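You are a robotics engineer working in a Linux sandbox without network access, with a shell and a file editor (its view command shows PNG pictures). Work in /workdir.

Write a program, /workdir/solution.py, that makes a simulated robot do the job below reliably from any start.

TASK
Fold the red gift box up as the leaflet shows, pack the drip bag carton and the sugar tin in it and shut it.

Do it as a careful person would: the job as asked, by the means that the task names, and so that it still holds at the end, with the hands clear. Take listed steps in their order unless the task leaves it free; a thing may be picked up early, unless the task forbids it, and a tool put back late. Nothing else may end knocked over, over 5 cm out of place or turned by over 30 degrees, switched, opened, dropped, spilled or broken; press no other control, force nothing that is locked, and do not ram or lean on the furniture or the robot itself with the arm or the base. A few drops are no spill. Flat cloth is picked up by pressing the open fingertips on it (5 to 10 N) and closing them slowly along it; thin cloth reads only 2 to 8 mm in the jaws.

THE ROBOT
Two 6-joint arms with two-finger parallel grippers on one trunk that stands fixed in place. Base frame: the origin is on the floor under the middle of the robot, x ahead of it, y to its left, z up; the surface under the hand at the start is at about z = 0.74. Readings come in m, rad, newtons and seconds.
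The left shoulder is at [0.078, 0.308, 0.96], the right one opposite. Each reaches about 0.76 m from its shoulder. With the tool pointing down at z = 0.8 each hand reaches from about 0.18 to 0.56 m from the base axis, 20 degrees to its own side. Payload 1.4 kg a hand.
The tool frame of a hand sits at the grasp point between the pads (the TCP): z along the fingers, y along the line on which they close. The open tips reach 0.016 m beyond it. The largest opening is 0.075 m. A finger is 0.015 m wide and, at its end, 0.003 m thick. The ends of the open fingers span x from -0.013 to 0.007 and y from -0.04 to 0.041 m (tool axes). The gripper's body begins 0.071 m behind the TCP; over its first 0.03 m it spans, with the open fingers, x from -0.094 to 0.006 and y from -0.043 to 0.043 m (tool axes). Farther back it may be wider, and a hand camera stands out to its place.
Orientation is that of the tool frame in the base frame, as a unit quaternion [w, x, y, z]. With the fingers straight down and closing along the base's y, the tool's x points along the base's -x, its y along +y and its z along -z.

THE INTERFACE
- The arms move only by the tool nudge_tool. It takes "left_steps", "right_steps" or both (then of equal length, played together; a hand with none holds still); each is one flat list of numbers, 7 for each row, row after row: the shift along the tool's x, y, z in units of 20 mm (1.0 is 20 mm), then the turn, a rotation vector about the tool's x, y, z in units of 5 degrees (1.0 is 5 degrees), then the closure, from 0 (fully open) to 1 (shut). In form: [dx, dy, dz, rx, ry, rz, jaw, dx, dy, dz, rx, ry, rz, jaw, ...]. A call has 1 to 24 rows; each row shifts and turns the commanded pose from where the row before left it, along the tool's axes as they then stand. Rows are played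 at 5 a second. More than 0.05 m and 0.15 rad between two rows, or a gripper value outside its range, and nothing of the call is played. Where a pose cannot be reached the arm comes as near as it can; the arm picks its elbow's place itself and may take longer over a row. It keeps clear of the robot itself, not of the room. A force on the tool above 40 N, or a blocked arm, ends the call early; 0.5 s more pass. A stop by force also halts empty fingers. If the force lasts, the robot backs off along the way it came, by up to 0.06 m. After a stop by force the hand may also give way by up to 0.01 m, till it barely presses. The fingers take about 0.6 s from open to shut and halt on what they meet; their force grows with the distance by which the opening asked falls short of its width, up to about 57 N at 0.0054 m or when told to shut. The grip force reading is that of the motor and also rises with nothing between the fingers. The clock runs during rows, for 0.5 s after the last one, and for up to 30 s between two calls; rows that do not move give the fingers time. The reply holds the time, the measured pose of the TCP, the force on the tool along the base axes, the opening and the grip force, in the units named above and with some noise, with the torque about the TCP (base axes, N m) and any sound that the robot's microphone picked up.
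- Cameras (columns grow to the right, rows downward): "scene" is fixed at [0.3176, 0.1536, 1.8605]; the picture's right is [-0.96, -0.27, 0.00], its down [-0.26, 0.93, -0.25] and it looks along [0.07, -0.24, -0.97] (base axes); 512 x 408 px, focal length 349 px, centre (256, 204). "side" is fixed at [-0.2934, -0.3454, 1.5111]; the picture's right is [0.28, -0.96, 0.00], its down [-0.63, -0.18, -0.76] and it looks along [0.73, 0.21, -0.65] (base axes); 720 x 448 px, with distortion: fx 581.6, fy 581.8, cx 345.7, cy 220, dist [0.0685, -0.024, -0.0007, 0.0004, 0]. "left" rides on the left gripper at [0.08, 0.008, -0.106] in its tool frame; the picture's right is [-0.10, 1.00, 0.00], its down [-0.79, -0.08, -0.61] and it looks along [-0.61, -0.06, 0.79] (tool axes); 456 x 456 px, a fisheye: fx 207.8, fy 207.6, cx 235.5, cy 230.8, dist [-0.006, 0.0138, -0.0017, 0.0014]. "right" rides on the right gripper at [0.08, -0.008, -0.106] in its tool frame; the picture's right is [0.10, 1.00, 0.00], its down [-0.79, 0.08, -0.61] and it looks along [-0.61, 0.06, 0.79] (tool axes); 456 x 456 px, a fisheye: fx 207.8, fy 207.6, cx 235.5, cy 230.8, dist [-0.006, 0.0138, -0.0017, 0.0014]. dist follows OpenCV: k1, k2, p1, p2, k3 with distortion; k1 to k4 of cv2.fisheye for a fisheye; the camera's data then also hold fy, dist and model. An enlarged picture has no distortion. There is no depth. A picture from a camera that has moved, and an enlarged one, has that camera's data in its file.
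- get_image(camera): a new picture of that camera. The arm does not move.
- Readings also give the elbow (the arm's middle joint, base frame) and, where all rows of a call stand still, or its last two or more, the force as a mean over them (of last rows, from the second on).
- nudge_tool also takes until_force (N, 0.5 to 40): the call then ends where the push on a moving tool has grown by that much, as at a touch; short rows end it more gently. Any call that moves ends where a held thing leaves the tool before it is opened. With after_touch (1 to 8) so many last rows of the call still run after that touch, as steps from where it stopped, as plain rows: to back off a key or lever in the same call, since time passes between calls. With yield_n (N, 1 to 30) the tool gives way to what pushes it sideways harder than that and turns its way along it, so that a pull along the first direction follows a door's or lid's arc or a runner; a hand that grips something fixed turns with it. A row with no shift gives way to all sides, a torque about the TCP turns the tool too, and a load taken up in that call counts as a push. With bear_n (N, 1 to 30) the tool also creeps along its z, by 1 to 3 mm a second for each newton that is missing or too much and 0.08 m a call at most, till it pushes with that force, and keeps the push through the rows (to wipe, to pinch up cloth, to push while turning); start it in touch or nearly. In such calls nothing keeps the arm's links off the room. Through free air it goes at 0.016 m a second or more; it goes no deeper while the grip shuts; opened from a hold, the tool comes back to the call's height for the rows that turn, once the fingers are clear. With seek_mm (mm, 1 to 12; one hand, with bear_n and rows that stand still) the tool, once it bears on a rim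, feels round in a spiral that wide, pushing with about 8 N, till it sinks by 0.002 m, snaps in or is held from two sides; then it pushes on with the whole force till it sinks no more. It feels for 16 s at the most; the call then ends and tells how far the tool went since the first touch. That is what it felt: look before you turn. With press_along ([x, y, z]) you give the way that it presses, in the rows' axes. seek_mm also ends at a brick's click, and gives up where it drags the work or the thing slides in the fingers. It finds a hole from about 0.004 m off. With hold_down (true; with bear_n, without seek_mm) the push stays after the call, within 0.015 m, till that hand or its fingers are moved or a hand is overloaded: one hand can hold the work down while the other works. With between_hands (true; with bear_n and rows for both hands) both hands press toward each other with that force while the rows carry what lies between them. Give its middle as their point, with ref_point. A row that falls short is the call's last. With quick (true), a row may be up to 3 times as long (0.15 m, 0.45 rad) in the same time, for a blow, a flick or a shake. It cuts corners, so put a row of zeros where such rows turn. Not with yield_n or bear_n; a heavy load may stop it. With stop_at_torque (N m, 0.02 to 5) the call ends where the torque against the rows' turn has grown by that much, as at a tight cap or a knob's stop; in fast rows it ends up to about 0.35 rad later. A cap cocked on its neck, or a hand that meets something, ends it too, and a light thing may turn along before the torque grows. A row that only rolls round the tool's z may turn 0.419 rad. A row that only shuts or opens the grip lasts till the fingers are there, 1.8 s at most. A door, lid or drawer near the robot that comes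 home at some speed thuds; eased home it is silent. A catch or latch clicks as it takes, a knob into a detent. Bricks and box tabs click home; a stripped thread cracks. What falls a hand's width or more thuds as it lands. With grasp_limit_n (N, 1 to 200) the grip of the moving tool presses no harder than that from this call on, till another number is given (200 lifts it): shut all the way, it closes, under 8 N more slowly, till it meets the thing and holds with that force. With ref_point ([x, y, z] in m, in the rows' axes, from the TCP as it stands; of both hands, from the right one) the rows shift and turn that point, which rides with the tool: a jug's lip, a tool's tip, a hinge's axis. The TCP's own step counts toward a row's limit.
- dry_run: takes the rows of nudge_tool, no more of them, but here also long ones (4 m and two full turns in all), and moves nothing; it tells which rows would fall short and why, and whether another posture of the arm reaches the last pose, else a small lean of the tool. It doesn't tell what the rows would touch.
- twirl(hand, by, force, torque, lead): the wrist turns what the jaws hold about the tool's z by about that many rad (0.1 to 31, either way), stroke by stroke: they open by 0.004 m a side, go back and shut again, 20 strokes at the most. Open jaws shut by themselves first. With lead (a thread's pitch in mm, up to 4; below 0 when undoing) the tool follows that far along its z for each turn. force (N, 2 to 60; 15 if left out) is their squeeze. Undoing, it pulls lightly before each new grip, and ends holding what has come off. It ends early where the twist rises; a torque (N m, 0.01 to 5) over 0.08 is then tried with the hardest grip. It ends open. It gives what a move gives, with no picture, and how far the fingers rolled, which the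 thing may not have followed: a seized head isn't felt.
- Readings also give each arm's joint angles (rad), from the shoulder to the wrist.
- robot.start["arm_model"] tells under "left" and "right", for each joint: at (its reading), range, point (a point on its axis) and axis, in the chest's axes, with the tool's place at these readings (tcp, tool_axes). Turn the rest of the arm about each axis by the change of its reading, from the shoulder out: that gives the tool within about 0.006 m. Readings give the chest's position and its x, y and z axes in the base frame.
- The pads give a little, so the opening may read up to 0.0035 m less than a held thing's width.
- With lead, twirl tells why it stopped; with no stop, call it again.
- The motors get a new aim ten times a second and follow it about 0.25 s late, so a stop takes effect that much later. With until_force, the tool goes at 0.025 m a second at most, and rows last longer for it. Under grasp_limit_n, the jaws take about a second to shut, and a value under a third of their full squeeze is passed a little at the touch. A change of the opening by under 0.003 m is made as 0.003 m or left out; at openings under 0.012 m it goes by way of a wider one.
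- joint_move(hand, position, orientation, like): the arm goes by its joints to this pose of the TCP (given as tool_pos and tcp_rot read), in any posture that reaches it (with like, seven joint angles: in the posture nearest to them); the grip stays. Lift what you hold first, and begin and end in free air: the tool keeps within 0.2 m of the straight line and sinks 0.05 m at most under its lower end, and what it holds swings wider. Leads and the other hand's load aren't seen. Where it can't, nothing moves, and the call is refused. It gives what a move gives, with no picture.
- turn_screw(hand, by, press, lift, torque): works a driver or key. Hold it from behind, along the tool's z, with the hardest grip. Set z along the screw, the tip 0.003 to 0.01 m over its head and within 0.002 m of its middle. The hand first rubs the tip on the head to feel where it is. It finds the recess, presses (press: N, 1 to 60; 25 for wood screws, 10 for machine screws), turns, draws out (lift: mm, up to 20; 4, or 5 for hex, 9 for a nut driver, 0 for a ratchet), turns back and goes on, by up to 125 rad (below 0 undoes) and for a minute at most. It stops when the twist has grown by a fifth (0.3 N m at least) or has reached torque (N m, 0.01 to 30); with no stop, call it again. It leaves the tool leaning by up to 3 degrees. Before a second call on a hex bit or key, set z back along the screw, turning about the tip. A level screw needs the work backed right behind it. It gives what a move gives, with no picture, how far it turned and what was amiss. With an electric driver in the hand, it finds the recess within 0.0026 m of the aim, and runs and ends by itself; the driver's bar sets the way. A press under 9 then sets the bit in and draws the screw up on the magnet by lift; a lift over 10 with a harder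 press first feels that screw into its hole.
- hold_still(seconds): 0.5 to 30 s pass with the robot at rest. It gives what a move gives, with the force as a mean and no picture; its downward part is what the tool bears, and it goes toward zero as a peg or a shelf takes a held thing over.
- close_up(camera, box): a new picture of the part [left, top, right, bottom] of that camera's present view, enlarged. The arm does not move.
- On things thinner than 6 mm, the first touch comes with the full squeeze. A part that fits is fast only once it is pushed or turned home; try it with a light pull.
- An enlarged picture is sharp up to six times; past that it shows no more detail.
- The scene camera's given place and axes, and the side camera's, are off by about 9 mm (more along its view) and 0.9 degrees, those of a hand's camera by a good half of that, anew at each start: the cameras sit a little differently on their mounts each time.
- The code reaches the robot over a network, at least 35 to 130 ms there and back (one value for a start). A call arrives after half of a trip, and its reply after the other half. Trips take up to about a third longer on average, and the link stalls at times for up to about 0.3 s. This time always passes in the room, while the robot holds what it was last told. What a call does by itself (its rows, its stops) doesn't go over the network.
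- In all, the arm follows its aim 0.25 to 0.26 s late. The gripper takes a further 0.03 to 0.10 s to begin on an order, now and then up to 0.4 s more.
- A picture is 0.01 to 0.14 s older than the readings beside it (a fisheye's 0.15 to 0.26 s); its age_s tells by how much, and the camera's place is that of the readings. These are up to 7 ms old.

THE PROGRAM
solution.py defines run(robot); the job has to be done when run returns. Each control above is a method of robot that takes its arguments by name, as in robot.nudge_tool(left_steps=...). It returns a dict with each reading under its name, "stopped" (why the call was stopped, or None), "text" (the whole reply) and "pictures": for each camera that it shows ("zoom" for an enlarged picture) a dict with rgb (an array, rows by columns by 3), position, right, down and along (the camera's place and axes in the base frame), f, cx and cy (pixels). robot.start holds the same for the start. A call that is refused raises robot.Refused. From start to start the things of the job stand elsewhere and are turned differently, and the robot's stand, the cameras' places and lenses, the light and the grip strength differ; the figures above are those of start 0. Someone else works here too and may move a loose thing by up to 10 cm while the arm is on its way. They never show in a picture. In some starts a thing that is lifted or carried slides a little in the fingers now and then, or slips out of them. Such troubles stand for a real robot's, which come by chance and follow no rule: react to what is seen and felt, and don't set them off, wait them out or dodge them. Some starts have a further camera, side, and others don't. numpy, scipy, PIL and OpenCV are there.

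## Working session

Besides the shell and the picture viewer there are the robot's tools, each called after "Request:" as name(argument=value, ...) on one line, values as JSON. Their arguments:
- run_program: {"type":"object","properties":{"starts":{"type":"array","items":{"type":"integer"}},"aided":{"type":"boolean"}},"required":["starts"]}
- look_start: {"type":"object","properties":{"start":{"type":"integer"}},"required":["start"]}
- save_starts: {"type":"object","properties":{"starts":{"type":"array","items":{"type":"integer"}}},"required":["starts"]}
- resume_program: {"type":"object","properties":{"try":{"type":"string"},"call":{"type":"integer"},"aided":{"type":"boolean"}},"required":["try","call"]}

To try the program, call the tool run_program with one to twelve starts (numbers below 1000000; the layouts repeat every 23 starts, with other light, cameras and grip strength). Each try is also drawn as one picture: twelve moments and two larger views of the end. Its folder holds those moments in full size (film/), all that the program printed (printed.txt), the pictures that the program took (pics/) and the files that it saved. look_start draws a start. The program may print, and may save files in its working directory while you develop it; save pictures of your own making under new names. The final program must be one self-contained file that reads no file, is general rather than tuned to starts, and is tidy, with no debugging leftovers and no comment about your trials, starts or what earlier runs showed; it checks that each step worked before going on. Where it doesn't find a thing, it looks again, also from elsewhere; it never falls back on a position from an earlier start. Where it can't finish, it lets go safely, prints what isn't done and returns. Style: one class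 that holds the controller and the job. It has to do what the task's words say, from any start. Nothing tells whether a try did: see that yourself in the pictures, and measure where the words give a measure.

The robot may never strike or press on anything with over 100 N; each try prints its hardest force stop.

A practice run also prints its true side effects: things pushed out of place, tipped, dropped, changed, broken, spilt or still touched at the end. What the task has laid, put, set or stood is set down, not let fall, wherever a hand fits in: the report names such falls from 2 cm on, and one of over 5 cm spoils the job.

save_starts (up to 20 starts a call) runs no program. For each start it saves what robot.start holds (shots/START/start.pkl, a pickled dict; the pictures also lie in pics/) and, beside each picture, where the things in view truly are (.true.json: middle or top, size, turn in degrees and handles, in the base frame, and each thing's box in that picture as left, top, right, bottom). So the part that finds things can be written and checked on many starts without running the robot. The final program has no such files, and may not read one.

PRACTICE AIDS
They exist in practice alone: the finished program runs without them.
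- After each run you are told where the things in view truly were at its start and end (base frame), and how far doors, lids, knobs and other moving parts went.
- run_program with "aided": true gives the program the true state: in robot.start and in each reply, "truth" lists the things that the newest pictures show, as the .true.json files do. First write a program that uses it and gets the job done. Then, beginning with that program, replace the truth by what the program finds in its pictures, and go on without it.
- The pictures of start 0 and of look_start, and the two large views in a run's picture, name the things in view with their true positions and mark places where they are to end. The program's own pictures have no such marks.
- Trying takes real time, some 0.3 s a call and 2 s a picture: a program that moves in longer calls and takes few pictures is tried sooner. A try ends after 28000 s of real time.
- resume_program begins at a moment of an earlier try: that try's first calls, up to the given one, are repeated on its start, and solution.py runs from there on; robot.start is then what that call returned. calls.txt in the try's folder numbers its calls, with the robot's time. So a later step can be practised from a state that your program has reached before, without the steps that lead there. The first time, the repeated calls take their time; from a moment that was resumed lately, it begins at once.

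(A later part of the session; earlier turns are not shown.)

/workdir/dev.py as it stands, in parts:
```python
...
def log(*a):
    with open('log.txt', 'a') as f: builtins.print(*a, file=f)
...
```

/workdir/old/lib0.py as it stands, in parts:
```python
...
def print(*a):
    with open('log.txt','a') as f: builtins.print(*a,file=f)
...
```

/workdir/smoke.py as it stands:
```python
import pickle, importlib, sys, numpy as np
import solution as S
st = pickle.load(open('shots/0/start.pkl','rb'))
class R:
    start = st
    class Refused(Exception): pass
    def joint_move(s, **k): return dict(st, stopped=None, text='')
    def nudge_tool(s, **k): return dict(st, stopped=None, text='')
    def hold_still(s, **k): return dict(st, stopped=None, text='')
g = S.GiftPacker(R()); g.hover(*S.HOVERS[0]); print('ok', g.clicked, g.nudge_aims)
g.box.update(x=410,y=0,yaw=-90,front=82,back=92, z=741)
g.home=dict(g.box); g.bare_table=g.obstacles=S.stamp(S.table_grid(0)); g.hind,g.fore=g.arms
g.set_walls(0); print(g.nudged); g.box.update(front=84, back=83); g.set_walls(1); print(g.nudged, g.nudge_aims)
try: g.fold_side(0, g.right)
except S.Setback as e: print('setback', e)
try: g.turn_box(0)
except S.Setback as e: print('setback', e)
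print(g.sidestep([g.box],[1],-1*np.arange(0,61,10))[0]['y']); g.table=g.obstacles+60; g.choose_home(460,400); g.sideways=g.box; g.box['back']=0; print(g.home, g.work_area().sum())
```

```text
truly, at the end (base frame, m): red gift box middle [0.418, -0.003, 0.744], turned -90.0 degrees; drip bag carton middle [0.415, 0.0, 0.755], turned 90.0 degrees; red gift box inside top [0.422, -0.003, 0.746], turned -90.0 degrees; sugar tin middle [0.419, 0.001, 0.773], turned -90.0 degrees; red gift box right wall top middle [0.418, -0.093, 0.803], turned to 93.6 degrees (shut 90.0, open 0.0); red gift box right front ear middle [0.387, -0.093, 0.773], turned to 89.5 degrees (shut 90.0, open 0.0); red gift box right outer wall middle [0.418, -0.097, 0.774], turned to 89.5 degrees (shut 90.0, open 0.0); red gift box left wall top middle [0.418, 0.087, 0.803], turned to 93.6 degrees (shut 90.0, open 0.0); red gift box right inner wall middle [0.418, -0.09, 0.774], turned to 85.7 degrees (shut 90.0, open 0.0); red gift box right lid wing middle [0.419, -0.083, 0.78], turned to 96.2 degrees (shut 90.0, open 0.0); red gift box right back ear middle [0.448, -0.093, 0.772], turned to 89.5 degrees (shut 90.0, open 0.0); red gift box left front ear middle [0.387, 0.087, 0.773], turned to 89.5 degrees (shut 90.0, open 0.0); red gift box left outer wall middle [0.418, 0.09, 0.774], turned to 89.5 degrees (shut 90.0, open 0.0); leaflet middle [0.715, -0.455, 0.876], turned -100.0 degrees; red gift box left inner wall middle [0.418, 0.083, 0.774], turned to 85.7 degrees (shut 90.0, open 0.0); red gift box left lid wing middle [0.419, 0.078, 0.78], turned to 91.8 degrees (shut 90.0, open 0.0)
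truly, parts that move: red gift box right inner wall turns from 90 (shut) to 0 (open) degrees: 0 at the start, 0 to 104.6 on the way, 85.7 at the end; red gift box right wall top turns from 90 (shut) to 0 (open) degrees: 0 at the start, 0 to 98.3 on the way, 93.6 at the end; red gift box right back ear turns from 90 (shut) to 0 (open) degrees: 0 at the start, -71.5 to 153 on the way, 89.5 at the end; red gift box right outer wall turns from 90 (shut) to 0 (open) degrees: -0 at the start, -0 to 90.4 on the way, 89.5 at the end; red gift box front wall turns from 90 (shut) to 0 (open) degrees: 0 at the start, 0 to 146.7 on the way, 89.2 at the end; red gift box right lid wing turns from 90 (shut) to 0 (open) degrees: 0 at the start, 0 to 165.6 on the way, 96.2 at the end; red gift box left front ear turns from 90 (shut) to 0 (open) degrees: -0 at the start, -27.9 to 152.9 on the way, 89.5 at the end; red gift box right front ear turns from 90 (shut) to 0 (open) degrees: -0 at the start, -27.9 to 153.3 on the way, 89.5 at the end
putting the sugar tin aside: the sugar tin is not in the fingers
The box is folded, packed and shut.

start 198: the program ran to its end; ended at 1590 s after 641 calls; force stops 0; side effects: none; picture: runs/109_start198/film.png
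truly, at the start (base frame, m): red gift box middle [0.492, -0.134, 0.736], turned -117.0 degrees; drip bag carton middle [0.565, 0.169, 0.744], turned 153.0 degrees; red gift box inside top [0.495, -0.136, 0.738], turned -117.0 degrees; sugar tin middle [0.391, -0.475, 0.744], turned -38.0 degrees; red gift box right front ear middle [0.367, -0.198, 0.736], turned to -0.0 degrees (shut 90.0, open 0.0); red gift box right inner wall middle [0.406, -0.302, 0.736], turned to 0.0 degrees (shut 90.0, open 0.0); red gift box right wall top middle [0.42, -0.273, 0.736], turned to 0.0 degrees (shut 90.0, open 0.0); red gift box right outer wall middle [0.435, -0.244, 0.736], turned to -0.0 degrees (shut 90.0, open 0.0); red gift box front wall middle [0.417, -0.096, 0.736], turned to 0.0 degrees (shut 90.0, open 0.0); red gift box right back ear middle [0.513, -0.273, 0.736], turned to 0.0 degrees (shut 90.0, open 0.0); red gift box back wall middle [0.566, -0.173, 0.736], turned to -0.0 degrees (shut 90.0, open 0.0); red gift box right lid wing middle [0.592, -0.302, 0.736], turned to 0.0 degrees (shut 90.0, open 0.0); red gift box left front ear middle [0.47, 0.004, 0.736], turned to -0.0 degrees (shut 90.0, open 0.0); red gift box left outer wall middle [0.548, -0.025, 0.736], turned to -0.0 degrees (shut 90.0, open 0.0); red gift box lid middle [0.639, -0.21, 0.736], turned to -0.0 degrees (shut 90.0, open 0.0); red gift box left back ear middle [0.617, -0.071, 0.736], turned to 0.0 degrees (shut 90.0, open 0.0)
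truly, at the end (base frame, m): red gift box middle [0.429, -0.002, 0.736], turned -91.0 degrees; drip bag carton middle [0.426, -0.005, 0.747], turned 89.0 degrees; red gift box inside top [0.433, -0.002, 0.738], turned -91.0 degrees; sugar tin middle [0.427, -0.007, 0.765], turned 90.0 degrees; red gift box right wall top middle [0.428, -0.092, 0.795], turned to 93.6 degrees (shut 90.0, open 0.0); red gift box left wall top middle [0.43, 0.088, 0.795], turned to 93.6 degrees (shut 90.0, open 0.0); red gift box right front ear middle [0.397, -0.092, 0.765], turned to 89.5 degrees (shut 90.0, open 0.0); red gift box left front ear middle [0.399, 0.089, 0.765], turned to 89.5 degrees (shut 90.0, open 0.0); red gift box right outer wall middle [0.428, -0.095, 0.766], turned to 89.5 degrees (shut 90.0, open 0.0); red gift box left outer wall middle [0.43, 0.092, 0.766], turned to 89.5 degrees (shut 90.0, open 0.0); red gift box right inner wall middle [0.428, -0.088, 0.766], turned to 85.7 degrees (shut 90.0, open 0.0); red gift box right lid wing middle [0.429, -0.083, 0.771], turned to 91.4 degrees (shut 90.0, open 0.0); red gift box left inner wall middle [0.43, 0.084, 0.766], turned to 85.7 degrees (shut 90.0, open 0.0); red gift box left lid wing middle [0.431, 0.079, 0.772], turned to 92.5 degrees (shut 90.0, open 0.0); red gift box right back ear middle [0.458, -0.092, 0.764], turned to 89.5 degrees (shut 90.0, open 0.0); red gift box left back ear middle [0.46, 0.088, 0.764], turned to 89.5 degrees (shut 90.0, open 0.0)
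truly, parts that move: red gift box right front ear turns from 90 (shut) to 0 (open) degrees: -0 at the start, -30.7 to 157.6 on the way, 89.5 at the end; red gift box right inner wall turns from 90 (shut) to 0 (open) degrees: 0 at the start, 0 to 109.3 on the way, 85.7 at the end; red gift box right wall top turns from 90 (shut) to 0 (open) degrees: 0 at the start, 0 to 98.5 on the way, 93.6 at the end; red gift box right outer wall turns from 90 (shut) to 0 (open) degrees: -0 at the start, -0.3 to 90.4 on the way, 89.5 at the end; red gift box front wall turns from 90 (shut) to 0 (open) degrees: 0 at the start, -0.1 to 147.6 on the way, 89.2 at the end; red gift box right back ear turns from 90 (shut) to 0 (open) degrees: 0 at the start, -75.9 to 152.8 on the way, 89.5 at the end; red gift box back wall turns from 90 (shut) to 0 (open) degrees: -0 at the start, -0.2 to 160.3 on the way, 91.2 at the end; red gift box right lid wing turns from 90 (shut) to 0 (open) degrees: 0 at the start, -0.3 to 156.3 on the way, 91.4 at the end
The box is folded, packed and shut.

start 200: the program ran to its end; ended at 1665 s after 661 calls; force stops 0; side effects: none; picture: runs/109_start200/film.png
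truly, at the start (base frame, m): red gift box middle [0.468, 0.072, 0.74], turned -87.0 degrees; drip bag carton middle [0.386, 0.417, 0.747], turned -130.0 degrees; red gift box inside top [0.472, 0.072, 0.741], turned -87.0 degrees; sugar tin middle [0.488, -0.264, 0.747], turned 111.0 degrees; red gift box right front ear middle [0.392, -0.047, 0.74], turned to -0.0 degrees (shut 90.0, open 0.0); red gift box left front ear middle [0.38, 0.18, 0.74], turned to -0.0 degrees (shut 90.0, open 0.0); red gift box left inner wall middle [0.458, 0.259, 0.74], turned to 0.0 degrees (shut 90.0, open 0.0); red gift box left wall top middle [0.459, 0.227, 0.74], turned to 0.0 degrees (shut 90.0, open 0.0); red gift box left outer wall middle [0.461, 0.194, 0.74], turned to -0.0 degrees (shut 90.0, open 0.0); red gift box right wall top middle [0.477, -0.084, 0.74], turned to 0.0 degrees (shut 90.0, open 0.0); red gift box right outer wall middle [0.475, -0.051, 0.74], turned to -0.0 degrees (shut 90.0, open 0.0); red gift box right inner wall middle [0.479, -0.116, 0.74], turned to 0.0 degrees (shut 90.0, open 0.0); red gift box front wall middle [0.385, 0.067, 0.74], turned to 0.0 degrees (shut 90.0, open 0.0); red gift box left back ear middle [0.544, 0.19, 0.74], turned to 0.0 degrees (shut 90.0, open 0.0); red gift box right back ear middle [0.556, -0.037, 0.74], turned to 0.0 degrees (shut 90.0, open 0.0); red gift box back wall middle [0.552, 0.076, 0.74], turned to -0.0 degrees (shut 90.0, open 0.0)
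truly, at the end (base frame, m): red gift box middle [0.394, -0.003, 0.74], turned -87.0 degrees; drip bag carton middle [0.391, -0.001, 0.75], turned 92.0 degrees; red gift box inside top [0.398, -0.003, 0.741], turned -87.0 degrees; sugar tin middle [0.394, -0.003, 0.768], turned -86.0 degrees; red gift box right wall top middle [0.4, -0.093, 0.799], turned to 93.2 degrees (shut 90.0, open 0.0); red gift box left wall top middle [0.389, 0.087, 0.799], turned to 93.6 degrees (shut 90.0, open 0.0); red gift box right front ear middle [0.369, -0.095, 0.768], turned to 89.5 degrees (shut 90.0, open 0.0); red gift box right outer wall middle [0.4, -0.097, 0.77], turned to 89.5 degrees (shut 90.0, open 0.0); red gift box right inner wall middle [0.399, -0.089, 0.77], turned to 86.1 degrees (shut 90.0, open 0.0); red gift box left outer wall middle [0.389, 0.09, 0.77], turned to 89.5 degrees (shut 90.0, open 0.0); red gift box left front ear middle [0.359, 0.085, 0.768], turned to 89.5 degrees (shut 90.0, open 0.0); red gift box right lid wing middle [0.4, -0.082, 0.775], turned to 98.1 degrees (shut 90.0, open 0.0); red gift box right back ear middle [0.429, -0.091, 0.768], turned to 89.5 degrees (shut 90.0, open 0.0); red gift box left inner wall middle [0.389, 0.083, 0.769], turned to 85.7 degrees (shut 90.0, open 0.0); red gift box left lid wing middle [0.39, 0.078, 0.775], turned to 91.5 degrees (shut 90.0, open 0.0); red gift box left back ear middle [0.419, 0.089, 0.768], turned to 89.5 degrees (shut 90.0, open 0.0)
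truly, parts that move: red gift box right front ear turns from 90 (shut) to 0 (open) degrees: -0 at the start, -29.2 to 157.2 on the way, 89.5 at the end; red gift box left front ear turns from 90 (shut) to 0 (open) degrees: -0 at the start, -29.2 to 153.7 on the way, 89.5 at the end; red gift box left inner wall turns from 90 (shut) to 0 (open) degrees: 0 at the start, 0 to 108.4 on the way, 85.7 at the end; red gift box left wall top turns from 90 (shut) to 0 (open) degrees: 0 at the start, 0 to 98.3 on the way, 93.6 at the end; red gift box left outer wall turns from 90 (shut) to 0 (open) degrees: -0 at the start, -0.1 to 90.4 on the way, 89.5 at the end; red gift box right wall top turns from 90 (shut) to 0 (open) degrees: 0 at the start, 0 to 98.4 on the way, 93.2 at the end; red gift box right outer wall turns from 90 (shut) to 0 (open) degrees: -0 at the start, -0.1 to 90.4 on the way, 89.5 at the end; red gift box right inner wall turns from 90 (shut) to 0 (open) degrees: 0 at the start, 0 to 107.7 on the way, 86.1 at the end
The box is folded, packed and shut.

start 201: the program ran to its end; ended at 1689 s after 660 calls; force stops 0; side effects: none; picture: runs/109_start201/film.png
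truly, at the start (base frame, m): red gift box middle [0.453, 0.034, 0.742], turned -119.0 degrees; drip bag carton middle [0.445, 0.295, 0.749], turned -78.0 degrees; red gift box inside top [0.457, 0.032, 0.743], turned -119.0 degrees; sugar tin middle [0.56, -0.33, 0.749], turned 86.0 degrees; red gift box right inner wall middle [0.364, -0.131, 0.742], turned to 0.0 degrees (shut 90.0, open 0.0); red gift box right wall top middle [0.379, -0.103, 0.742], turned to 0.0 degrees (shut 90.0, open 0.0); red gift box right front ear middle [0.327, -0.027, 0.742], turned to -0.0 degrees (shut 90.0, open 0.0); red gift box right outer wall middle [0.395, -0.074, 0.742], turned to -0.0 degrees (shut 90.0, open 0.0); red gift box right back ear middle [0.471, -0.105, 0.742], turned to 0.0 degrees (shut 90.0, open 0.0); red gift box front wall middle [0.38, 0.074, 0.742], turned to 0.0 degrees (shut 90.0, open 0.0); red gift box right lid wing middle [0.55, -0.136, 0.742], turned to 0.0 degrees (shut 90.0, open 0.0); red gift box back wall middle [0.527, -0.006, 0.742], turned to -0.0 degrees (shut 90.0, open 0.0); red gift box lid middle [0.599, -0.045, 0.742], turned to -0.0 degrees (shut 90.0, open 0.0); red gift box left front ear middle [0.435, 0.173, 0.742], turned to -0.0 degrees (shut 90.0, open 0.0); red gift box left outer wall middle [0.512, 0.142, 0.742], turned to -0.0 degrees (shut 90.0, open 0.0); red gift box left back ear middle [0.58, 0.095, 0.742], turned to 0.0 degrees (shut 90.0, open 0.0)
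truly, at the end (base frame, m): red gift box middle [0.4, -0.008, 0.742], turned -91.0 degrees; drip bag carton middle [0.398, -0.007, 0.752], turned -91.0 degrees; red gift box inside top [0.404, -0.008, 0.743], turned -91.0 degrees; sugar tin middle [0.397, -0.006, 0.77], turned -91.0 degrees; red gift box right wall top middle [0.398, -0.098, 0.801], turned to 93.1 degrees (shut 90.0, open 0.0); red gift box left wall top middle [0.401, 0.082, 0.801], turned to 93.1 degrees (shut 90.0, open 0.0); red gift box right front ear middle [0.368, -0.098, 0.77], turned to 89.5 degrees (shut 90.0, open 0.0); red gift box right outer wall middle [0.398, -0.102, 0.771], turned to 89.5 degrees (shut 90.0, open 0.0); red gift box right inner wall middle [0.398, -0.095, 0.771], turned to 86.2 degrees (shut 90.0, open 0.0); red gift box right lid wing middle [0.399, -0.089, 0.777], turned to 92.3 degrees (shut 90.0, open 0.0); red gift box left front ear middle [0.37, 0.082, 0.77], turned to 89.5 degrees (shut 90.0, open 0.0); red gift box right back ear middle [0.428, -0.099, 0.769], turned to 89.5 degrees (shut 90.0, open 0.0); red gift box left outer wall middle [0.401, 0.085, 0.771], turned to 89.5 degrees (shut 90.0, open 0.0); red gift box left inner wall middle [0.401, 0.078, 0.771], turned to 86.2 degrees (shut 90.0, open 0.0); red gift box left lid wing middle [0.402, 0.073, 0.777], turned to 91.4 degrees (shut 90.0, open 0.0); red gift box left back ear middle [0.431, 0.081, 0.769], turned to 89.5 degrees (shut 90.0, open 0.0)
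truly, parts that move: red gift box right inner wall turns from 90 (shut) to 0 (open) degrees: 0 at the start, 0 to 107.1 on the way, 86.2 at the end; red gift box right wall top turns from 90 (shut) to 0 (open) degrees: 0 at the start, 0 to 98.1 on the way, 93.1 at the end; red gift box right front ear turns from 90 (shut) to 0 (open) degrees: -0 at the start, -27.9 to 160.1 on the way, 89.5 at the end; red gift box right outer wall turns from 90 (shut) to 0 (open) degrees: -0 at the start, -0.3 to 90.4 on the way, 89.5 at the end; red gift box right back ear turns from 90 (shut) to 0 (open) degrees: 0 at the start, -77.6 to 152.8 on the way, 89.5 at the end; red gift box front wall turns from 90 (shut) to 0 (open) degrees: 0 at the start, 0 to 146.8 on the way, 89.2 at the end; red gift box right lid wing turns from 90 (shut) to 0 (open) degrees: 0 at the start, -0.2 to 157.5 on the way, 92.3 at the end; red gift box back wall turns from 90 (shut) to 0 (open) degrees: -0 at the start, -0.1 to 160.8 on the way, 91.2 at the end
The box is folded, packed and shut.

start 204: the program ran to its end; ended at 1609 s after 641 calls; force stops 0; side effects: none; picture: runs/109_start204/film.png
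truly, at the start (base frame, m): red gift box middle [0.402, -0.038, 0.747], turned -139.0 degrees; drip bag carton middle [0.358, 0.25, 0.754], turned 63.0 degrees; red gift box inside top [0.405, -0.041, 0.748], turned -139.0 degrees; sugar tin middle [0.383, -0.338, 0.754], turned 166.0 degrees; red gift box right back ear middle [0.371, -0.174, 0.747], turned to 0.0 degrees (shut 90.0, open 0.0); red gift box right lid wing middle [0.433, -0.231, 0.747], turned to 0.0 degrees (shut 90.0, open 0.0); red gift box right wall top middle [0.285, -0.14, 0.747], turned to 0.0 degrees (shut 90.0, open 0.0); red gift box right inner wall middle [0.261, -0.161, 0.747], turned to 0.0 degrees (shut 90.0, open 0.0); red gift box right outer wall middle [0.31, -0.119, 0.747], turned to -0.0 degrees (shut 90.0, open 0.0); red gift box back wall middle [0.457, -0.101, 0.747], turned to -0.0 degrees (shut 90.0, open 0.0); red gift box lid middle [0.511, -0.163, 0.747], turned to -0.0 degrees (shut 90.0, open 0.0); red gift box right front ear middle [0.263, -0.051, 0.747], turned to -0.0 degrees (shut 90.0, open 0.0); red gift box tuck flap middle [0.563, -0.221, 0.747], turned to -0.0 degrees (shut 90.0, open 0.0); red gift box front wall middle [0.348, 0.025, 0.747], turned to 0.0 degrees (shut 90.0, open 0.0); red gift box left lid wing middle [0.589, -0.095, 0.747], turned to 0.0 degrees (shut 90.0, open 0.0); red gift box left back ear middle [0.542, -0.025, 0.747], turned to 0.0 degrees (shut 90.0, open 0.0)
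truly, at the end (base frame, m): red gift box middle [0.415, 0.0, 0.747], turned -84.0 degrees; drip bag carton middle [0.411, -0.005, 0.757], turned -85.0 degrees; red gift box inside top [0.419, 0.0, 0.748], turned -84.0 degrees; sugar tin middle [0.412, 0.002, 0.775], turned -84.0 degrees; red gift box right wall top middle [0.424, -0.09, 0.806], turned to 92.7 degrees (shut 90.0, open 0.0); red gift box left wall top middle [0.406, 0.089, 0.806], turned to 93.3 degrees (shut 90.0, open 0.0); red gift box right front ear middle [0.393, -0.093, 0.775], turned to 89.5 degrees (shut 90.0, open 0.0); red gift box right outer wall middle [0.424, -0.093, 0.777], turned to 89.5 degrees (shut 90.0, open 0.0); red gift box right inner wall middle [0.423, -0.086, 0.777], turned to 86.6 degrees (shut 90.0, open 0.0); red gift box left outer wall middle [0.406, 0.093, 0.777], turned to 89.5 degrees (shut 90.0, open 0.0); red gift box left front ear middle [0.376, 0.086, 0.775], turned to 89.5 degrees (shut 90.0, open 0.0); red gift box right lid wing middle [0.424, -0.081, 0.782], turned to 92.0 degrees (shut 90.0, open 0.0); red gift box left inner wall middle [0.407, 0.086, 0.777], turned to 86.0 degrees (shut 90.0, open 0.0); red gift box left lid wing middle [0.408, 0.08, 0.782], turned to 92.4 degrees (shut 90.0, open 0.0); red gift box right back ear middle [0.453, -0.087, 0.775], turned to 89.5 degrees (shut 90.0, open 0.0); red gift box left back ear middle [0.436, 0.092, 0.775], turned to 89.5 degrees (shut 90.0, open 0.0)
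truly, parts that move: red gift box right back ear turns from 90 (shut) to 0 (open) degrees: 0 at the start, -75 to 149.5 on the way, 89.5 at the end; red gift box right lid wing turns from 90 (shut) to 0 (open) degrees: 0 at the start, 0 to 157.3 on the way, 92 at the end; red gift box right wall top turns from 90 (shut) to 0 (open) degrees: 0 at the start, 0 to 98.4 on the way, 92.7 at the end; red gift box right inner wall turns from 90 (shut) to 0 (open) degrees: 0 at the start, 0 to 106.8 on the way, 86.6 at the end; red gift box right outer wall turns from 90 (shut) to 0 (open) degrees: -0 at the start, -0.1 to 90.4 on the way, 89.5 at the end; red gift box back wall turns from 90 (shut) to 0 (open) degrees: -0 at the start, -0.1 to 160 on the way, 91.2 at the end; red gift box lid turns from 90 (shut) to 0 (open) degrees: -0 at the start, -64.3 to 91.3 on the way, 91.3 at the end; red gift box right front ear turns from 90 (shut) to 0 (open) degrees: -0 at the start, -27.9 to 159 on the way, 89.5 at the end
The box is folded, packed and shut.

start 205: the program ran to its end; ended at 1726 s after 678 calls; force stops 0; side effects: none; picture: runs/109_start205/film.png
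truly, at the start (base frame, m): red gift box middle [0.458, -0.028, 0.745], turned -107.0 degrees; drip bag carton middle [0.478, 0.31, 0.753], turned 95.0 degrees; red gift box inside top [0.462, -0.029, 0.747], turned -107.0 degrees; sugar tin middle [0.367, -0.343, 0.753], turned -140.0 degrees; red gift box left front ear middle [0.413, 0.105, 0.745], turned to -0.0 degrees (shut 90.0, open 0.0); red gift box right front ear middle [0.346, -0.112, 0.745], turned to -0.0 degrees (shut 90.0, open 0.0); red gift box front wall middle [0.379, -0.003, 0.745], turned to 0.0 degrees (shut 90.0, open 0.0); red gift box right outer wall middle [0.422, -0.145, 0.745], turned to -0.0 degrees (shut 90.0, open 0.0); red gift box right wall top middle [0.412, -0.176, 0.745], turned to 0.0 degrees (shut 90.0, open 0.0); red gift box right inner wall middle [0.403, -0.207, 0.745], turned to 0.0 degrees (shut 90.0, open 0.0); red gift box left outer wall middle [0.495, 0.09, 0.745], turned to -0.0 degrees (shut 90.0, open 0.0); red gift box left wall top middle [0.504, 0.121, 0.745], turned to 0.0 degrees (shut 90.0, open 0.0); red gift box left inner wall middle [0.514, 0.152, 0.745], turned to 0.0 degrees (shut 90.0, open 0.0); red gift box right back ear middle [0.503, -0.16, 0.745], turned to 0.0 degrees (shut 90.0, open 0.0); red gift box back wall middle [0.538, -0.052, 0.745], turned to -0.0 degrees (shut 90.0, open 0.0); red gift box left back ear middle [0.57, 0.057, 0.745], turned to 0.0 degrees (shut 90.0, open 0.0)
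truly, at the end (base frame, m): red gift box middle [0.421, -0.008, 0.745], turned -86.0 degrees; drip bag carton middle [0.416, -0.016, 0.756], turned 94.0 degrees; red gift box inside top [0.425, -0.008, 0.747], turned -86.0 degrees; sugar tin middle [0.424, -0.012, 0.774], turned -87.0 degrees; red gift box right wall top middle [0.428, -0.098, 0.804], turned to 93.6 degrees (shut 90.0, open 0.0); red gift box right front ear middle [0.398, -0.101, 0.774], turned to 89.5 degrees (shut 90.0, open 0.0); red gift box left wall top middle [0.414, 0.081, 0.804], turned to 93.6 degrees (shut 90.0, open 0.0); red gift box right outer wall middle [0.428, -0.102, 0.775], turned to 89.5 degrees (shut 90.0, open 0.0); red gift box right inner wall middle [0.428, -0.095, 0.775], turned to 85.7 degrees (shut 90.0, open 0.0); red gift box left outer wall middle [0.414, 0.085, 0.775], turned to 89.5 degrees (shut 90.0, open 0.0); red gift box left front ear middle [0.384, 0.079, 0.774], turned to 89.5 degrees (shut 90.0, open 0.0); red gift box right lid wing middle [0.428, -0.088, 0.781], turned to 95.8 degrees (shut 90.0, open 0.0); red gift box left inner wall middle [0.415, 0.078, 0.775], turned to 85.7 degrees (shut 90.0, open 0.0); red gift box right back ear middle [0.458, -0.096, 0.773], turned to 89.5 degrees (shut 90.0, open 0.0); red gift box left lid wing middle [0.416, 0.073, 0.78], turned to 91.7 degrees (shut 90.0, open 0.0); red gift box left back ear middle [0.444, 0.084, 0.773], turned to 89.5 degrees (shut 90.0, open 0.0)
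truly, parts that move: red gift box left front ear turns from 90 (shut) to 0 (open) degrees: -0 at the start, -31.2 to 156.7 on the way, 89.5 at the end; red gift box right front ear turns from 90 (shut) to 0 (open) degrees: -0 at the start, -31.2 to 153.9 on the way, 89.5 at the end; red gift box front wall turns from 90 (shut) to 0 (open) degrees: 0 at the start, 0 to 147.7 on the way, 89.2 at the end; red gift box right outer wall turns from 90 (shut) to 0 (open) degrees: -0 at the start, -0.3 to 90.4 on the way, 89.5 at the end; red gift box right wall top turns from 90 (shut) to 0 (open) degrees: 0 at the start, 0 to 98.6 on the way, 93.6 at the end; red gift box right inner wall turns from 90 (shut) to 0 (open) degrees: 0 at the start, 0 to 105.9 on the way, 85.7 at the end; red gift box left outer wall turns from 90 (shut) to 0 (open) degrees: -0 at the start, -0.2 to 90.4 on the way, 89.5 at the end; red gift box left wall top turns from 90 (shut) to 0 (open) degrees: 0 at the start, 0 to 98.7 on the way, 93.6 at the end
The box is folded, packed and shut.

start 206: the program ran to its end; ended at 1590 s after 640 calls; force stops 0; side effects: drip bag carton was let fall 3 cm into its place; picture: runs/109_start206/film.png
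truly, at the start (base frame, m): red gift box middle [0.458, 0.076, 0.746], turned -86.0 degrees; drip bag carton middle [0.508, 0.422, 0.753], turned -132.0 degrees; red gift box inside top [0.462, 0.076, 0.747], turned -86.0 degrees; sugar tin middle [0.518, -0.292, 0.753], turned 41.0 degrees; red gift box right front ear middle [0.383, -0.043, 0.746], turned to -0.0 degrees (shut 90.0, open 0.0); red gift box right wall top middle [0.468, -0.08, 0.746], turned to 0.0 degrees (shut 90.0, open 0.0); red gift box right outer wall middle [0.466, -0.047, 0.746], turned to -0.0 degrees (shut 90.0, open 0.0); red gift box right inner wall middle [0.47, -0.112, 0.746], turned to 0.0 degrees (shut 90.0, open 0.0); red gift box front wall middle [0.375, 0.07, 0.746], turned to 0.0 degrees (shut 90.0, open 0.0); red gift box right back ear middle [0.547, -0.033, 0.746], turned to 0.0 degrees (shut 90.0, open 0.0); red gift box left front ear middle [0.369, 0.184, 0.746], turned to -0.0 degrees (shut 90.0, open 0.0); red gift box back wall middle [0.542, 0.081, 0.746], turned to -0.0 degrees (shut 90.0, open 0.0); red gift box left outer wall middle [0.45, 0.198, 0.746], turned to -0.0 degrees (shut 90.0, open 0.0); red gift box right lid wing middle [0.63, -0.018, 0.746], turned to 0.0 degrees (shut 90.0, open 0.0); red gift box left inner wall middle [0.446, 0.263, 0.746], turned to 0.0 degrees (shut 90.0, open 0.0); red gift box left wall top middle [0.448, 0.231, 0.746], turned to 0.0 degrees (shut 90.0, open 0.0)
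truly, at the end (base frame, m): red gift box middle [0.404, -0.006, 0.746], turned -90.0 degrees; drip bag carton middle [0.402, -0.007, 0.756], turned 90.0 degrees; red gift box inside top [0.408, -0.006, 0.747], turned -90.0 degrees; sugar tin middle [0.403, -0.004, 0.774], turned 91.0 degrees; red gift box right wall top middle [0.404, -0.096, 0.805], turned to 93.3 degrees (shut 90.0, open 0.0); red gift box left wall top middle [0.404, 0.084, 0.805], turned to 93.6 degrees (shut 90.0, open 0.0); red gift box right front ear middle [0.374, -0.096, 0.774], turned to 89.5 degrees (shut 90.0, open 0.0); red gift box right outer wall middle [0.404, -0.1, 0.776], turned to 89.5 degrees (shut 90.0, open 0.0); red gift box left front ear middle [0.373, 0.084, 0.774], turned to 89.5 degrees (shut 90.0, open 0.0); red gift box left outer wall middle [0.404, 0.087, 0.776], turned to 89.5 degrees (shut 90.0, open 0.0); red gift box right inner wall middle [0.404, -0.093, 0.775], turned to 86.0 degrees (shut 90.0, open 0.0); red gift box left inner wall middle [0.404, 0.08, 0.775], turned to 85.7 degrees (shut 90.0, open 0.0); red gift box right lid wing middle [0.405, -0.087, 0.781], turned to 94.2 degrees (shut 90.0, open 0.0); red gift box left lid wing middle [0.405, 0.075, 0.781], turned to 92.1 degrees (shut 90.0, open 0.0); red gift box right back ear middle [0.434, -0.096, 0.773], turned to 89.5 degrees (shut 90.0, open 0.0); red gift box left back ear middle [0.434, 0.084, 0.773], turned to 89.5 degrees (shut 90.0, open 0.0)
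truly, parts that move: red gift box right front ear turns from 90 (shut) to 0 (open) degrees: -0 at the start, -44.1 to 160.6 on the way, 89.5 at the end; red gift box right wall top turns from 90 (shut) to 0 (open) degrees: 0 at the start, -0.1 to 98.3 on the way, 93.3 at the end; red gift box right outer wall turns from 90 (shut) to 0 (open) degrees: -0 at the start, -0.1 to 90.4 on the way, 89.5 at the end; red gift box right inner wall turns from 90 (shut) to 0 (open) degrees: 0 at the start, 0 to 107.4 on the way, 86 at the end; red gift box front wall turns from 90 (shut) to 0 (open) degrees: 0 at the start, 0 to 150.9 on the way, 89.2 at the end; red gift box right back ear turns from 90 (shut) to 0 (open) degrees: 0 at the start, -75.2 to 151.4 on the way, 89.5 at the end; red gift box left front ear turns from 90 (shut) to 0 (open) degrees: -0 at the start, -44.1 to 155.1 on the way, 89.5 at the end; red gift box back wall turns from 90 (shut) to 0 (open) degrees: -0 at the start, -0.1 to 160 on the way, 91.2 at the end
packing the drip bag carton: the drip bag carton is not in the fingers
The box is folded, packed and shut.
```

```bash
cd /workdir; python - <<'E'
import re,glob
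for f in sorted(glob.glob('runs/109_*/log.txt')):
    t=open(f).read(); t=t[t.find('>> shut_lid'):]; lid=tuck=0; out=[]
    for l in t.split('\n'):
        a=re.search(r' lid=(\d+)',l); b=re.search(r'tuck=(\d+)',l)
        if 'LOOK' in l: continue
        if a: lid=int(a[1])
        if b: tuck=int(b[1])
        if (a or b) and 40<=lid<=72: out.append(f'{lid}/{tuck}')
    print(f[14:17],' '.join(out))
E
sed -n '/>> put_in/,/>> fold_wing/p' runs/109_start206/log.txt | cut -c1-200; cat src/j_*.py
```

```text
192 40/100 44/108 42/117 44/120 49/123 54/123 67/116 72/112
193 41/94 44/105 40/117 43/122 46/125 56/121 65/116 72/111
194 43/110 41/121 41/123 47/124 54/123 66/116 72/111
195 40/120 43/121 50/121 56/120 68/113
196 43/108 42/116 46/116 53/116 58/116 66/116 71/113
197 40/84 44/99 44/110 40/127 46/129 52/129 66/122 69/120
198 41/98 46/106 42/118 42/121 48/126 53/125 65/120 70/116
200 40/96 44/107 44/116 46/116 54/116 58/116 67/116 72/113
201 40/97 43/110 40/117 43/122 48/122 57/126 63/119 72/113
204 40/108 40/117 42/122 49/124 53/124 68/115 72/112
205 41/98 48/105 42/118 43/123 48/123 53/124 63/121 71/116
206 42/109 43/122 50/124 57/121 68/114
>> put_in 
   spot drip left [ 6.  1. -0.]
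   STOPPED 464 stopped in row 6 (left hand): the held thing left the tool; the commanded pose is now the measured one
   spot FAILED drip bag carton None
[489]   
>> put_in 
[515]   
>> fold_wing 

    # ------------------------------------------------------------ the carton and the tin

    def spot(self, thing, arm, p):
        """Looks closely for a thing around a point. Tells whether it is there."""
        for _ in range(3):
            view = self.view_from(arm, p, 85 if arm else 120)
            score, found, yaw = search_thing(view, thing, grid_around(p, 120, 2), 3)
            if score > .62 and norm(found - p) < 45:
                self.places[thing.name] = found, yaw
                return True
            if score < .4 or norm(found - p) < 45:
                break
            p = found
        return False

    def find_thing(self, thing):
        """Finds a thing on the table, from above or else through the hands' cameras, moving them if need be."""
        for place in HOVERS:
            self.hover(*place)
            self.wait(.5)
            for arm in (None, *self.arms):
                score, p, _ = search_thing(self.view_from(arm), thing, table_grid(self.box['z'] + THING_HEIGHT), 9,
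                                           self.table > 8)
                if score > .45 and self.spot(thing, arm, p):
                    return
        raise Trouble(f'the {thing.name} was not found')

    def nearest_arm(self, thing):
        return self.left if self.places[thing.name][0][1] > 0 else self.right

    def margin(self, arm, p, R):
        """How many degrees the joints keep from their limits at a pose; below zero if it is out of reach."""
        q, miss = solve(arm, p, R)
        q = q - arm.errors[:6]
        room = min((p + R @ point)[0] - radius for point, radius in HAND_BULK) - MOUNT_FRONT
        return min(np.degrees(np.minimum(q - arm.low, arm.high - q).min()) - 2 - miss, room / 2)

    def choose_grip(self, arm, places, leans):
        """For each place and turn of a thing, the turn of a hand that holds it across; and the joints' margin."""
        def best_turn(p, yaw, lean):
            turns = [tool(camera, camera, lean) for camera in (yaw, yaw + 180)]
            margins = [min(self.margin(arm, p + height * UP, R) for height in (0, 70)) for R in turns]
            return turns[np.argmax(margins)], max(margins)

        options = [list(zip(*[best_turn(*place, lean) for place in places])) for lean in leans]
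        scores = [min(15, *margins) - abs(lean) / 5 for (_, margins), lean in zip(options, leans)]
        turns, margins = options[np.argmax(scores)]
        return turns, min(margins)

    def take(self, arm, thing, goal, leans):
        """Lifts a thing just off the table. Gives the turn of the hand that will lay it as the goal asks."""
        def grip():
            p, yaw = self.places[thing.name]
            p = np.array([*p[:2], self.box['z'] + 5])
            turns, margin = self.choose_grip(arm, [(p, yaw), goal], leans)
            if margin < -4:
                raise Setback(f'the {thing.name} is out of reach')
            return p, *turns

        p, first, _ = grip()
        self.move(arm, *self.over(arm, p, first, WIDE, 70), way(rest=3))
        if not self.spot(thing, arm, self.places[thing.name][0]):
            raise Setback(f'the {thing.name} is no longer there')
        p, first, last = grip()
        self.move(arm, way(p + 70 * UP, first))
        for height, step in ((25, 30), (0, 6)):
            self.move(arm, way(p + height * UP, step=step, rest=1))
            there = self.spot(thing, arm, p + 13 * UP)
            if not there or (abs((self.places[thing.name][0] - p)[:2] @ first[:2, :2]) > [15, 8]).any():
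                raise Setback(f'the {thing.name} has moved')
        if self.felt(arm)[2] > p[2] + 8:
            raise Setback(f'a finger has landed on the {thing.name}')
        self.settle(arm)
        self.move(arm, way(opening=62), way(opening=0, rest=8), grasp_limit_n=thing.squeeze)
        self.carry(arm, thing, way(arm.p + 14 * UP, step=6))
        return last

    def carry(self, arm, thing, *points):
        for point in points:
            self.move(arm, point)
            if not 48 < self.gap(arm) < 60:
                raise Setback(f'the {thing.name} is not in the fingers')

    def set_down(self, arm, thing, p):
        self.carry(arm, thing, way(p + 12 * UP, step=12))
        self.move(arm, way(p, force=-2 * UP, step=4), way(rest=2), way(opening=64, rest=4))
        self.move(arm, way(step=10), way(arm.p + 85 * UP, step=12), grasp_limit_n=200)
        self.places[thing.name] = p + 13 * UP, azimuth(arm.R[:, 0])

    def work_area(self):
        """A mask on the table's grid of where the card or the hands are yet to sweep low over the table."""
        x, y = self.home['x'], self.hind.sign * 290
        areas = [laid(oblong(400, 560), x, 0, 0), laid(oblong(500, 400), x, 0, 0), laid(oblong(130, 180), x, y, 0)]
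        for pose in self.route(self.sideways) if self.box['back'] < 45 else ():
            areas += laid_blank(pose, 1.1)
        return stamp(table_grid(0), *areas)

    def is_handy(self, thing):
        """Whether a thing is out of the way, and can be taken so that it will lie lengthwise in the box."""
        p, yaw = self.places[thing.name]
        places = [(p - 13 * UP, yaw), (self.at(0, 0, 8, self.home), self.home['yaw'])]
        covered = stamp(table_grid(0), laid(oblong(*THING_OUTLINE), *p[:2], yaw))
        in_the_way = not self.latched and (covered * self.work_area()).sum() > covered.sum() / 25
        return not in_the_way and self.choose_grip(self.nearest_arm(thing), places, PACKING_LEANS)[1] > 0

    def put_aside(self, attempt, thing):
        arm, (p, yaw), grid = self.nearest_arm(thing), self.places[thing.name], table_grid(self.box['z'] + 5)
        free = np.maximum(self.bare_table, stamp(grid, laid(oblong(130, 85), *p[:2], yaw))) > self.work_area()
        room = 4 * cv2.distanceTransform(free.astype(np.uint8), cv2.DIST_L2, 5)
        distance = norm((grid - arm.points[0])[..., :2])
        strain = np.maximum(abs(distance - 400) - 70, 350 - grid[..., 0]).clip(0)
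        cost = 30 * (75 - room).clip(0) + strain ** 2 / 8 + norm(grid - p)
        goal = grid.reshape(-1, 3)[cost.argmin()]
        yaw = azimuth(goal - arm.points[0]) + np.clip(wrap(yaw - azimuth(goal - arm.points[0]), 180), -45, 45)
        self.carry(arm, thing, way(goal + 14 * UP, self.take(arm, thing, (goal, yaw), range(-20, 61, 5)), step=15))
        self.set_down(arm, thing, goal)

    def put_in(self, attempt, thing, level):
        arm, goal = self.nearest_arm(thing), self.at(0, 2, HALF + 6.5 + level)
        last = self.take(arm, thing, (goal, self.box['yaw']), PACKING_LEANS)
        self.carry(arm, thing, way(self.beside(arm, 260, 15, 19), last, step=20),
                   way(self.beside(arm, 170, -5, 84), step=15), way(self.at(0, 0, 84), step=15))
        self.set_down(arm, thing, goal)

    def is_packed(self, thing):
        p, yaw = self.places[thing.name]
        corners = laid(oblong(*THING_OUTLINE), *self.in_box_frame(p)[:2], yaw - self.box['yaw'])
        return (abs(corners) < [90, 60]).all()
```

```bash
cd /workdir && for r in 109_start206 109_start194 109_start197; do grep -n "left the tool" runs/$r/log.txt | cut -c1-100; done; sed -n 455,468p runs/109_start206/calls.txt | cut -c1-220; ls runs/109_start206 | head -50 | tr '\n' ' '; for r in 102_start163 102_start180 109_start194 109_start197; do echo $r; grep -n -B3 "left the tool" runs/$r/calls.txt | cut -c1-160 | head -12; done
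```

```text
62:   STOPPED 464 stopped in row 6 (left hand): the held thing left the tool; the commanded pose is 
9:   STOPPED 108 stopped in row 1 (right hand): the held thing left the tool; the commanded pose is 
63:   STOPPED 449 stopped in row 8 (left hand): the held thing left the tool; the commanded pose is 
8:   STOPPED 96 stopped in row 3 (right hand): the held thing left the tool; the commanded pose is n
455 1147.5 s nudge_tool
456 1148.3 s nudge_tool
457 1149.0 s nudge_tool
458 1152.8 s nudge_tool
459 1154.0 s nudge_tool
460 1159.5 s nudge_tool
461 1162.0 s nudge_tool
462 1164.2 s nudge_tool
463 1167.2 s nudge_tool
464 1170.2 s nudge_tool
465 1171.0 s joint_move
466 1171.8 s joint_move
467 1173.2 s nudge_tool
468 1174.8 s nudge_tool
c148.pkl c170.pkl c183.pkl c199.pkl c214.pkl c233.pkl c244.pkl c264.pkl c284.pkl c313.pkl c330.pkl c348.pkl c382.pkl c400.pkl c446.pkl c489.pkl c515.pkl c540.pkl c565.pkl c576.pkl c597.pkl c62.pkl c82.pkl c92.pkl calls.txt film film.png log.txt look01.pkl look02.pkl look03.pkl look04.pkl look05.pkl look06.pkl look07.pkl look08.pkl look09.pkl look10.pkl look11.pkl look12.pkl look13.pkl look14.pkl look15.pkl look16.pkl look17.pkl look18.pkl look19.pkl look20.pkl look21.pkl pics 102_start163
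102_start180
109_start194
109_start197
```

```bash
cd /workdir && grep -H "left the tool" runs/0[789]*/log.txt runs/10*/log.txt 2>/dev/null | sed 's/runs.//; s/.log.txt: *STOPPED//; s/: the held.*//' | while read r n rest; do step=$(awk -v n=$n '/^>>/{s=$2} $1=="STOPPED" && $2==n {print s; exit}' runs/$r/log.txt); echo "$r $n $rest $step"; done | grep put_; sed -n 5,16p runs/109_start194/log.txt | cut -c1-140; sed -n 60,68p runs/109_start194/log.txt | cut -c1-140;  sed -n 5,14p runs/109_start197/log.txt | cut -c1-140
```

```text
071_start48 465 stopped in row 9 (left hand) put_in
077_start51 507 stopped in row 14 (right hand) put_in
077_start51 537 stopped in row 6 (right hand) put_in
077_start62 71 stopped in row 3 (left hand) put_aside
092_start106 502 stopped in row 14 (right hand) put_in
092_start95 96 stopped in row 10 (right hand) put_aside
092_start99 573 stopped in row 1 (left hand) put_in
097_start156 70 stopped in row 1 (left hand) put_aside
109_start194 108 stopped in row 1 (right hand) put_aside
109_start197 96 stopped in row 3 (right hand) put_aside
109_start206 464 stopped in row 6 (left hand) put_in
[81]   
>> put_aside 
[94]   
>> put_aside 1
   STOPPED 108 stopped in row 1 (right hand): the held thing left the tool; the commanded pose is now the measured one
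[119]   
>> drag_blank 
[129]  dbox [ 0  0  0 -1  0] 
>> drag_blank 1
gauge [-1.8 -2.3  2.1 -0.1]
[185] cal [11, 13] real 253 dbox [0 0 0 0 0] 
[185]   
[439]   LI=28 LT=4
>> fold_side 
[448]   dwell  LFE=89 LI=127 LO=88 LT=13
   STOPPED 449 stopped in row 8 (left hand): the held thing left the tool; the commanded pose is now the measured one
[501]  dbox [0 1 0 0 0] front=89 LI=80 LO=52 LT=38
>> fold_side 1
[508]   dwell  LI=67 LO=89 LT=94
[510]   dwell  LI=92 LT=66
   HEARD 524 heard: click, click
[84]   
>> put_aside 
   spot suga right [6. 2. 2.]
   STOPPED 96 stopped in row 3 (right hand): the held thing left the tool; the commanded pose is now the measured one
[107]   
>> put_aside 1
   spot suga right [ 6.  2. -1.]
[128]   
>> drag_blank 
[138]  dbox [1 0 1 0 0] 
```

```bash
cd /workdir && ./mk && wc -l solution.py && python smoke.py | tail -2; python unused.py; awk 'length>120' solution.py; grep -n "open(\|pickle\|truth\|imwrite\|^import\|^from" solution.py; grep -n "print(" solution.py; sed -n 1,40p solution.py; grep -n "#" solution.py | grep -v -- '-----' | cut -c1-170
```

```text
1816 solution.py
-162.2736553567264
{'x': np.float64(400.0), 'y': 0, 'z': 741, 'yaw': -90} 19655.0
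unused ['__init__']
undefined set()
no attr set()
6:import re
7:from types import SimpleNamespace
9:import cv2
10:import numpy as np
11:from scipy.optimize import least_squares
12:from scipy.spatial.transform import Rotation
743:            print(f'{arm.name} hand: {refusal}')
1694:                print(f'letting go: {setback}')
1707:                print(f'{goal}: {setback}')
1809:                print(f'Not finished ({why}):', ', '.join(dict(stages[done:])))
1812:        print('The box is folded, packed and shut.')
"""Folds a roll-end gift box from its flat blank, packs two things in it and shuts it.

Lengths are in mm, forces in N and angles in degrees; only joint angles are in rad.
The box frame lies in the middle of the box's floor: X to its right, Y toward the lid, Z up.
"""
import re
from types import SimpleNamespace

import cv2
import numpy as np
from scipy.optimize import least_squares
from scipy.spatial.transform import Rotation

UP = np.array([0., 0., 1.])
NONE = np.zeros(3)


# ---------------------------------------------------------------- geometry

def rot(vector):
    return cv2.Rodrigues(np.asarray(vector, float))[0]


def rotvec(matrix):
    return cv2.Rodrigues(matrix)[0].ravel()


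def rx(degrees):
    return rot([np.radians(degrees), 0, 0])


def ry(degrees):
    return rot([0, np.radians(degrees), 0])


def rz(degrees):
    return rot([0, 0, np.radians(degrees)])


def cos(degrees):
85:HAND_BULK = [((95, 0, -132), 30), ((0, 0, -190), 50)]            # balls around the camera and the wrist
86:MOUNT_FRONT = 170                                                # x of the plate that bears the arms
87:STRETCHED = .36                                                  # rad of the elbow, just short of straight
89:STIFFNESS = np.array([80e3, 80e3, 80e3, 10e3, 10e3, 10e3])      # N mm per rad
90:FRICTION = np.array([.004, .007, .007, .006, .005, .005])        # rad by which a joint trails
91:FLEX = np.radians([.04, .04, .04, .2, .2, .2]) / 1000            # rad per N mm, past the motor
94:# Spread of what is calibrated: joint zeros, tilt and shift of the stand, turn and shift of the camera.
226:HALF = 1.5      # half the card's thickness
234:AJAR = dict(lid=66, tuck=106)       # a lid that has sprung up again with its flap inside
239:# The things to pack are known by a mark on their tops: the carton's green stripe, and all of the tin's blue lid.
645:# Where the hands look at the flat blank from: x, y and z from its middle, and the hand's turn as tool() takes it.
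650:# How a wall is nudged in (1) or out (-1): how far from its crease and its middle, and the hand's turn.
653:# How the tuck flap is led in: angles of the lid and the flap, the hand's tilt and opening, and its push along Y and Z.
```

```bash
cd /workdir && cp -r src old/src_110 && cp solution.py old/solution_110.py
```

```text
(no output)
```

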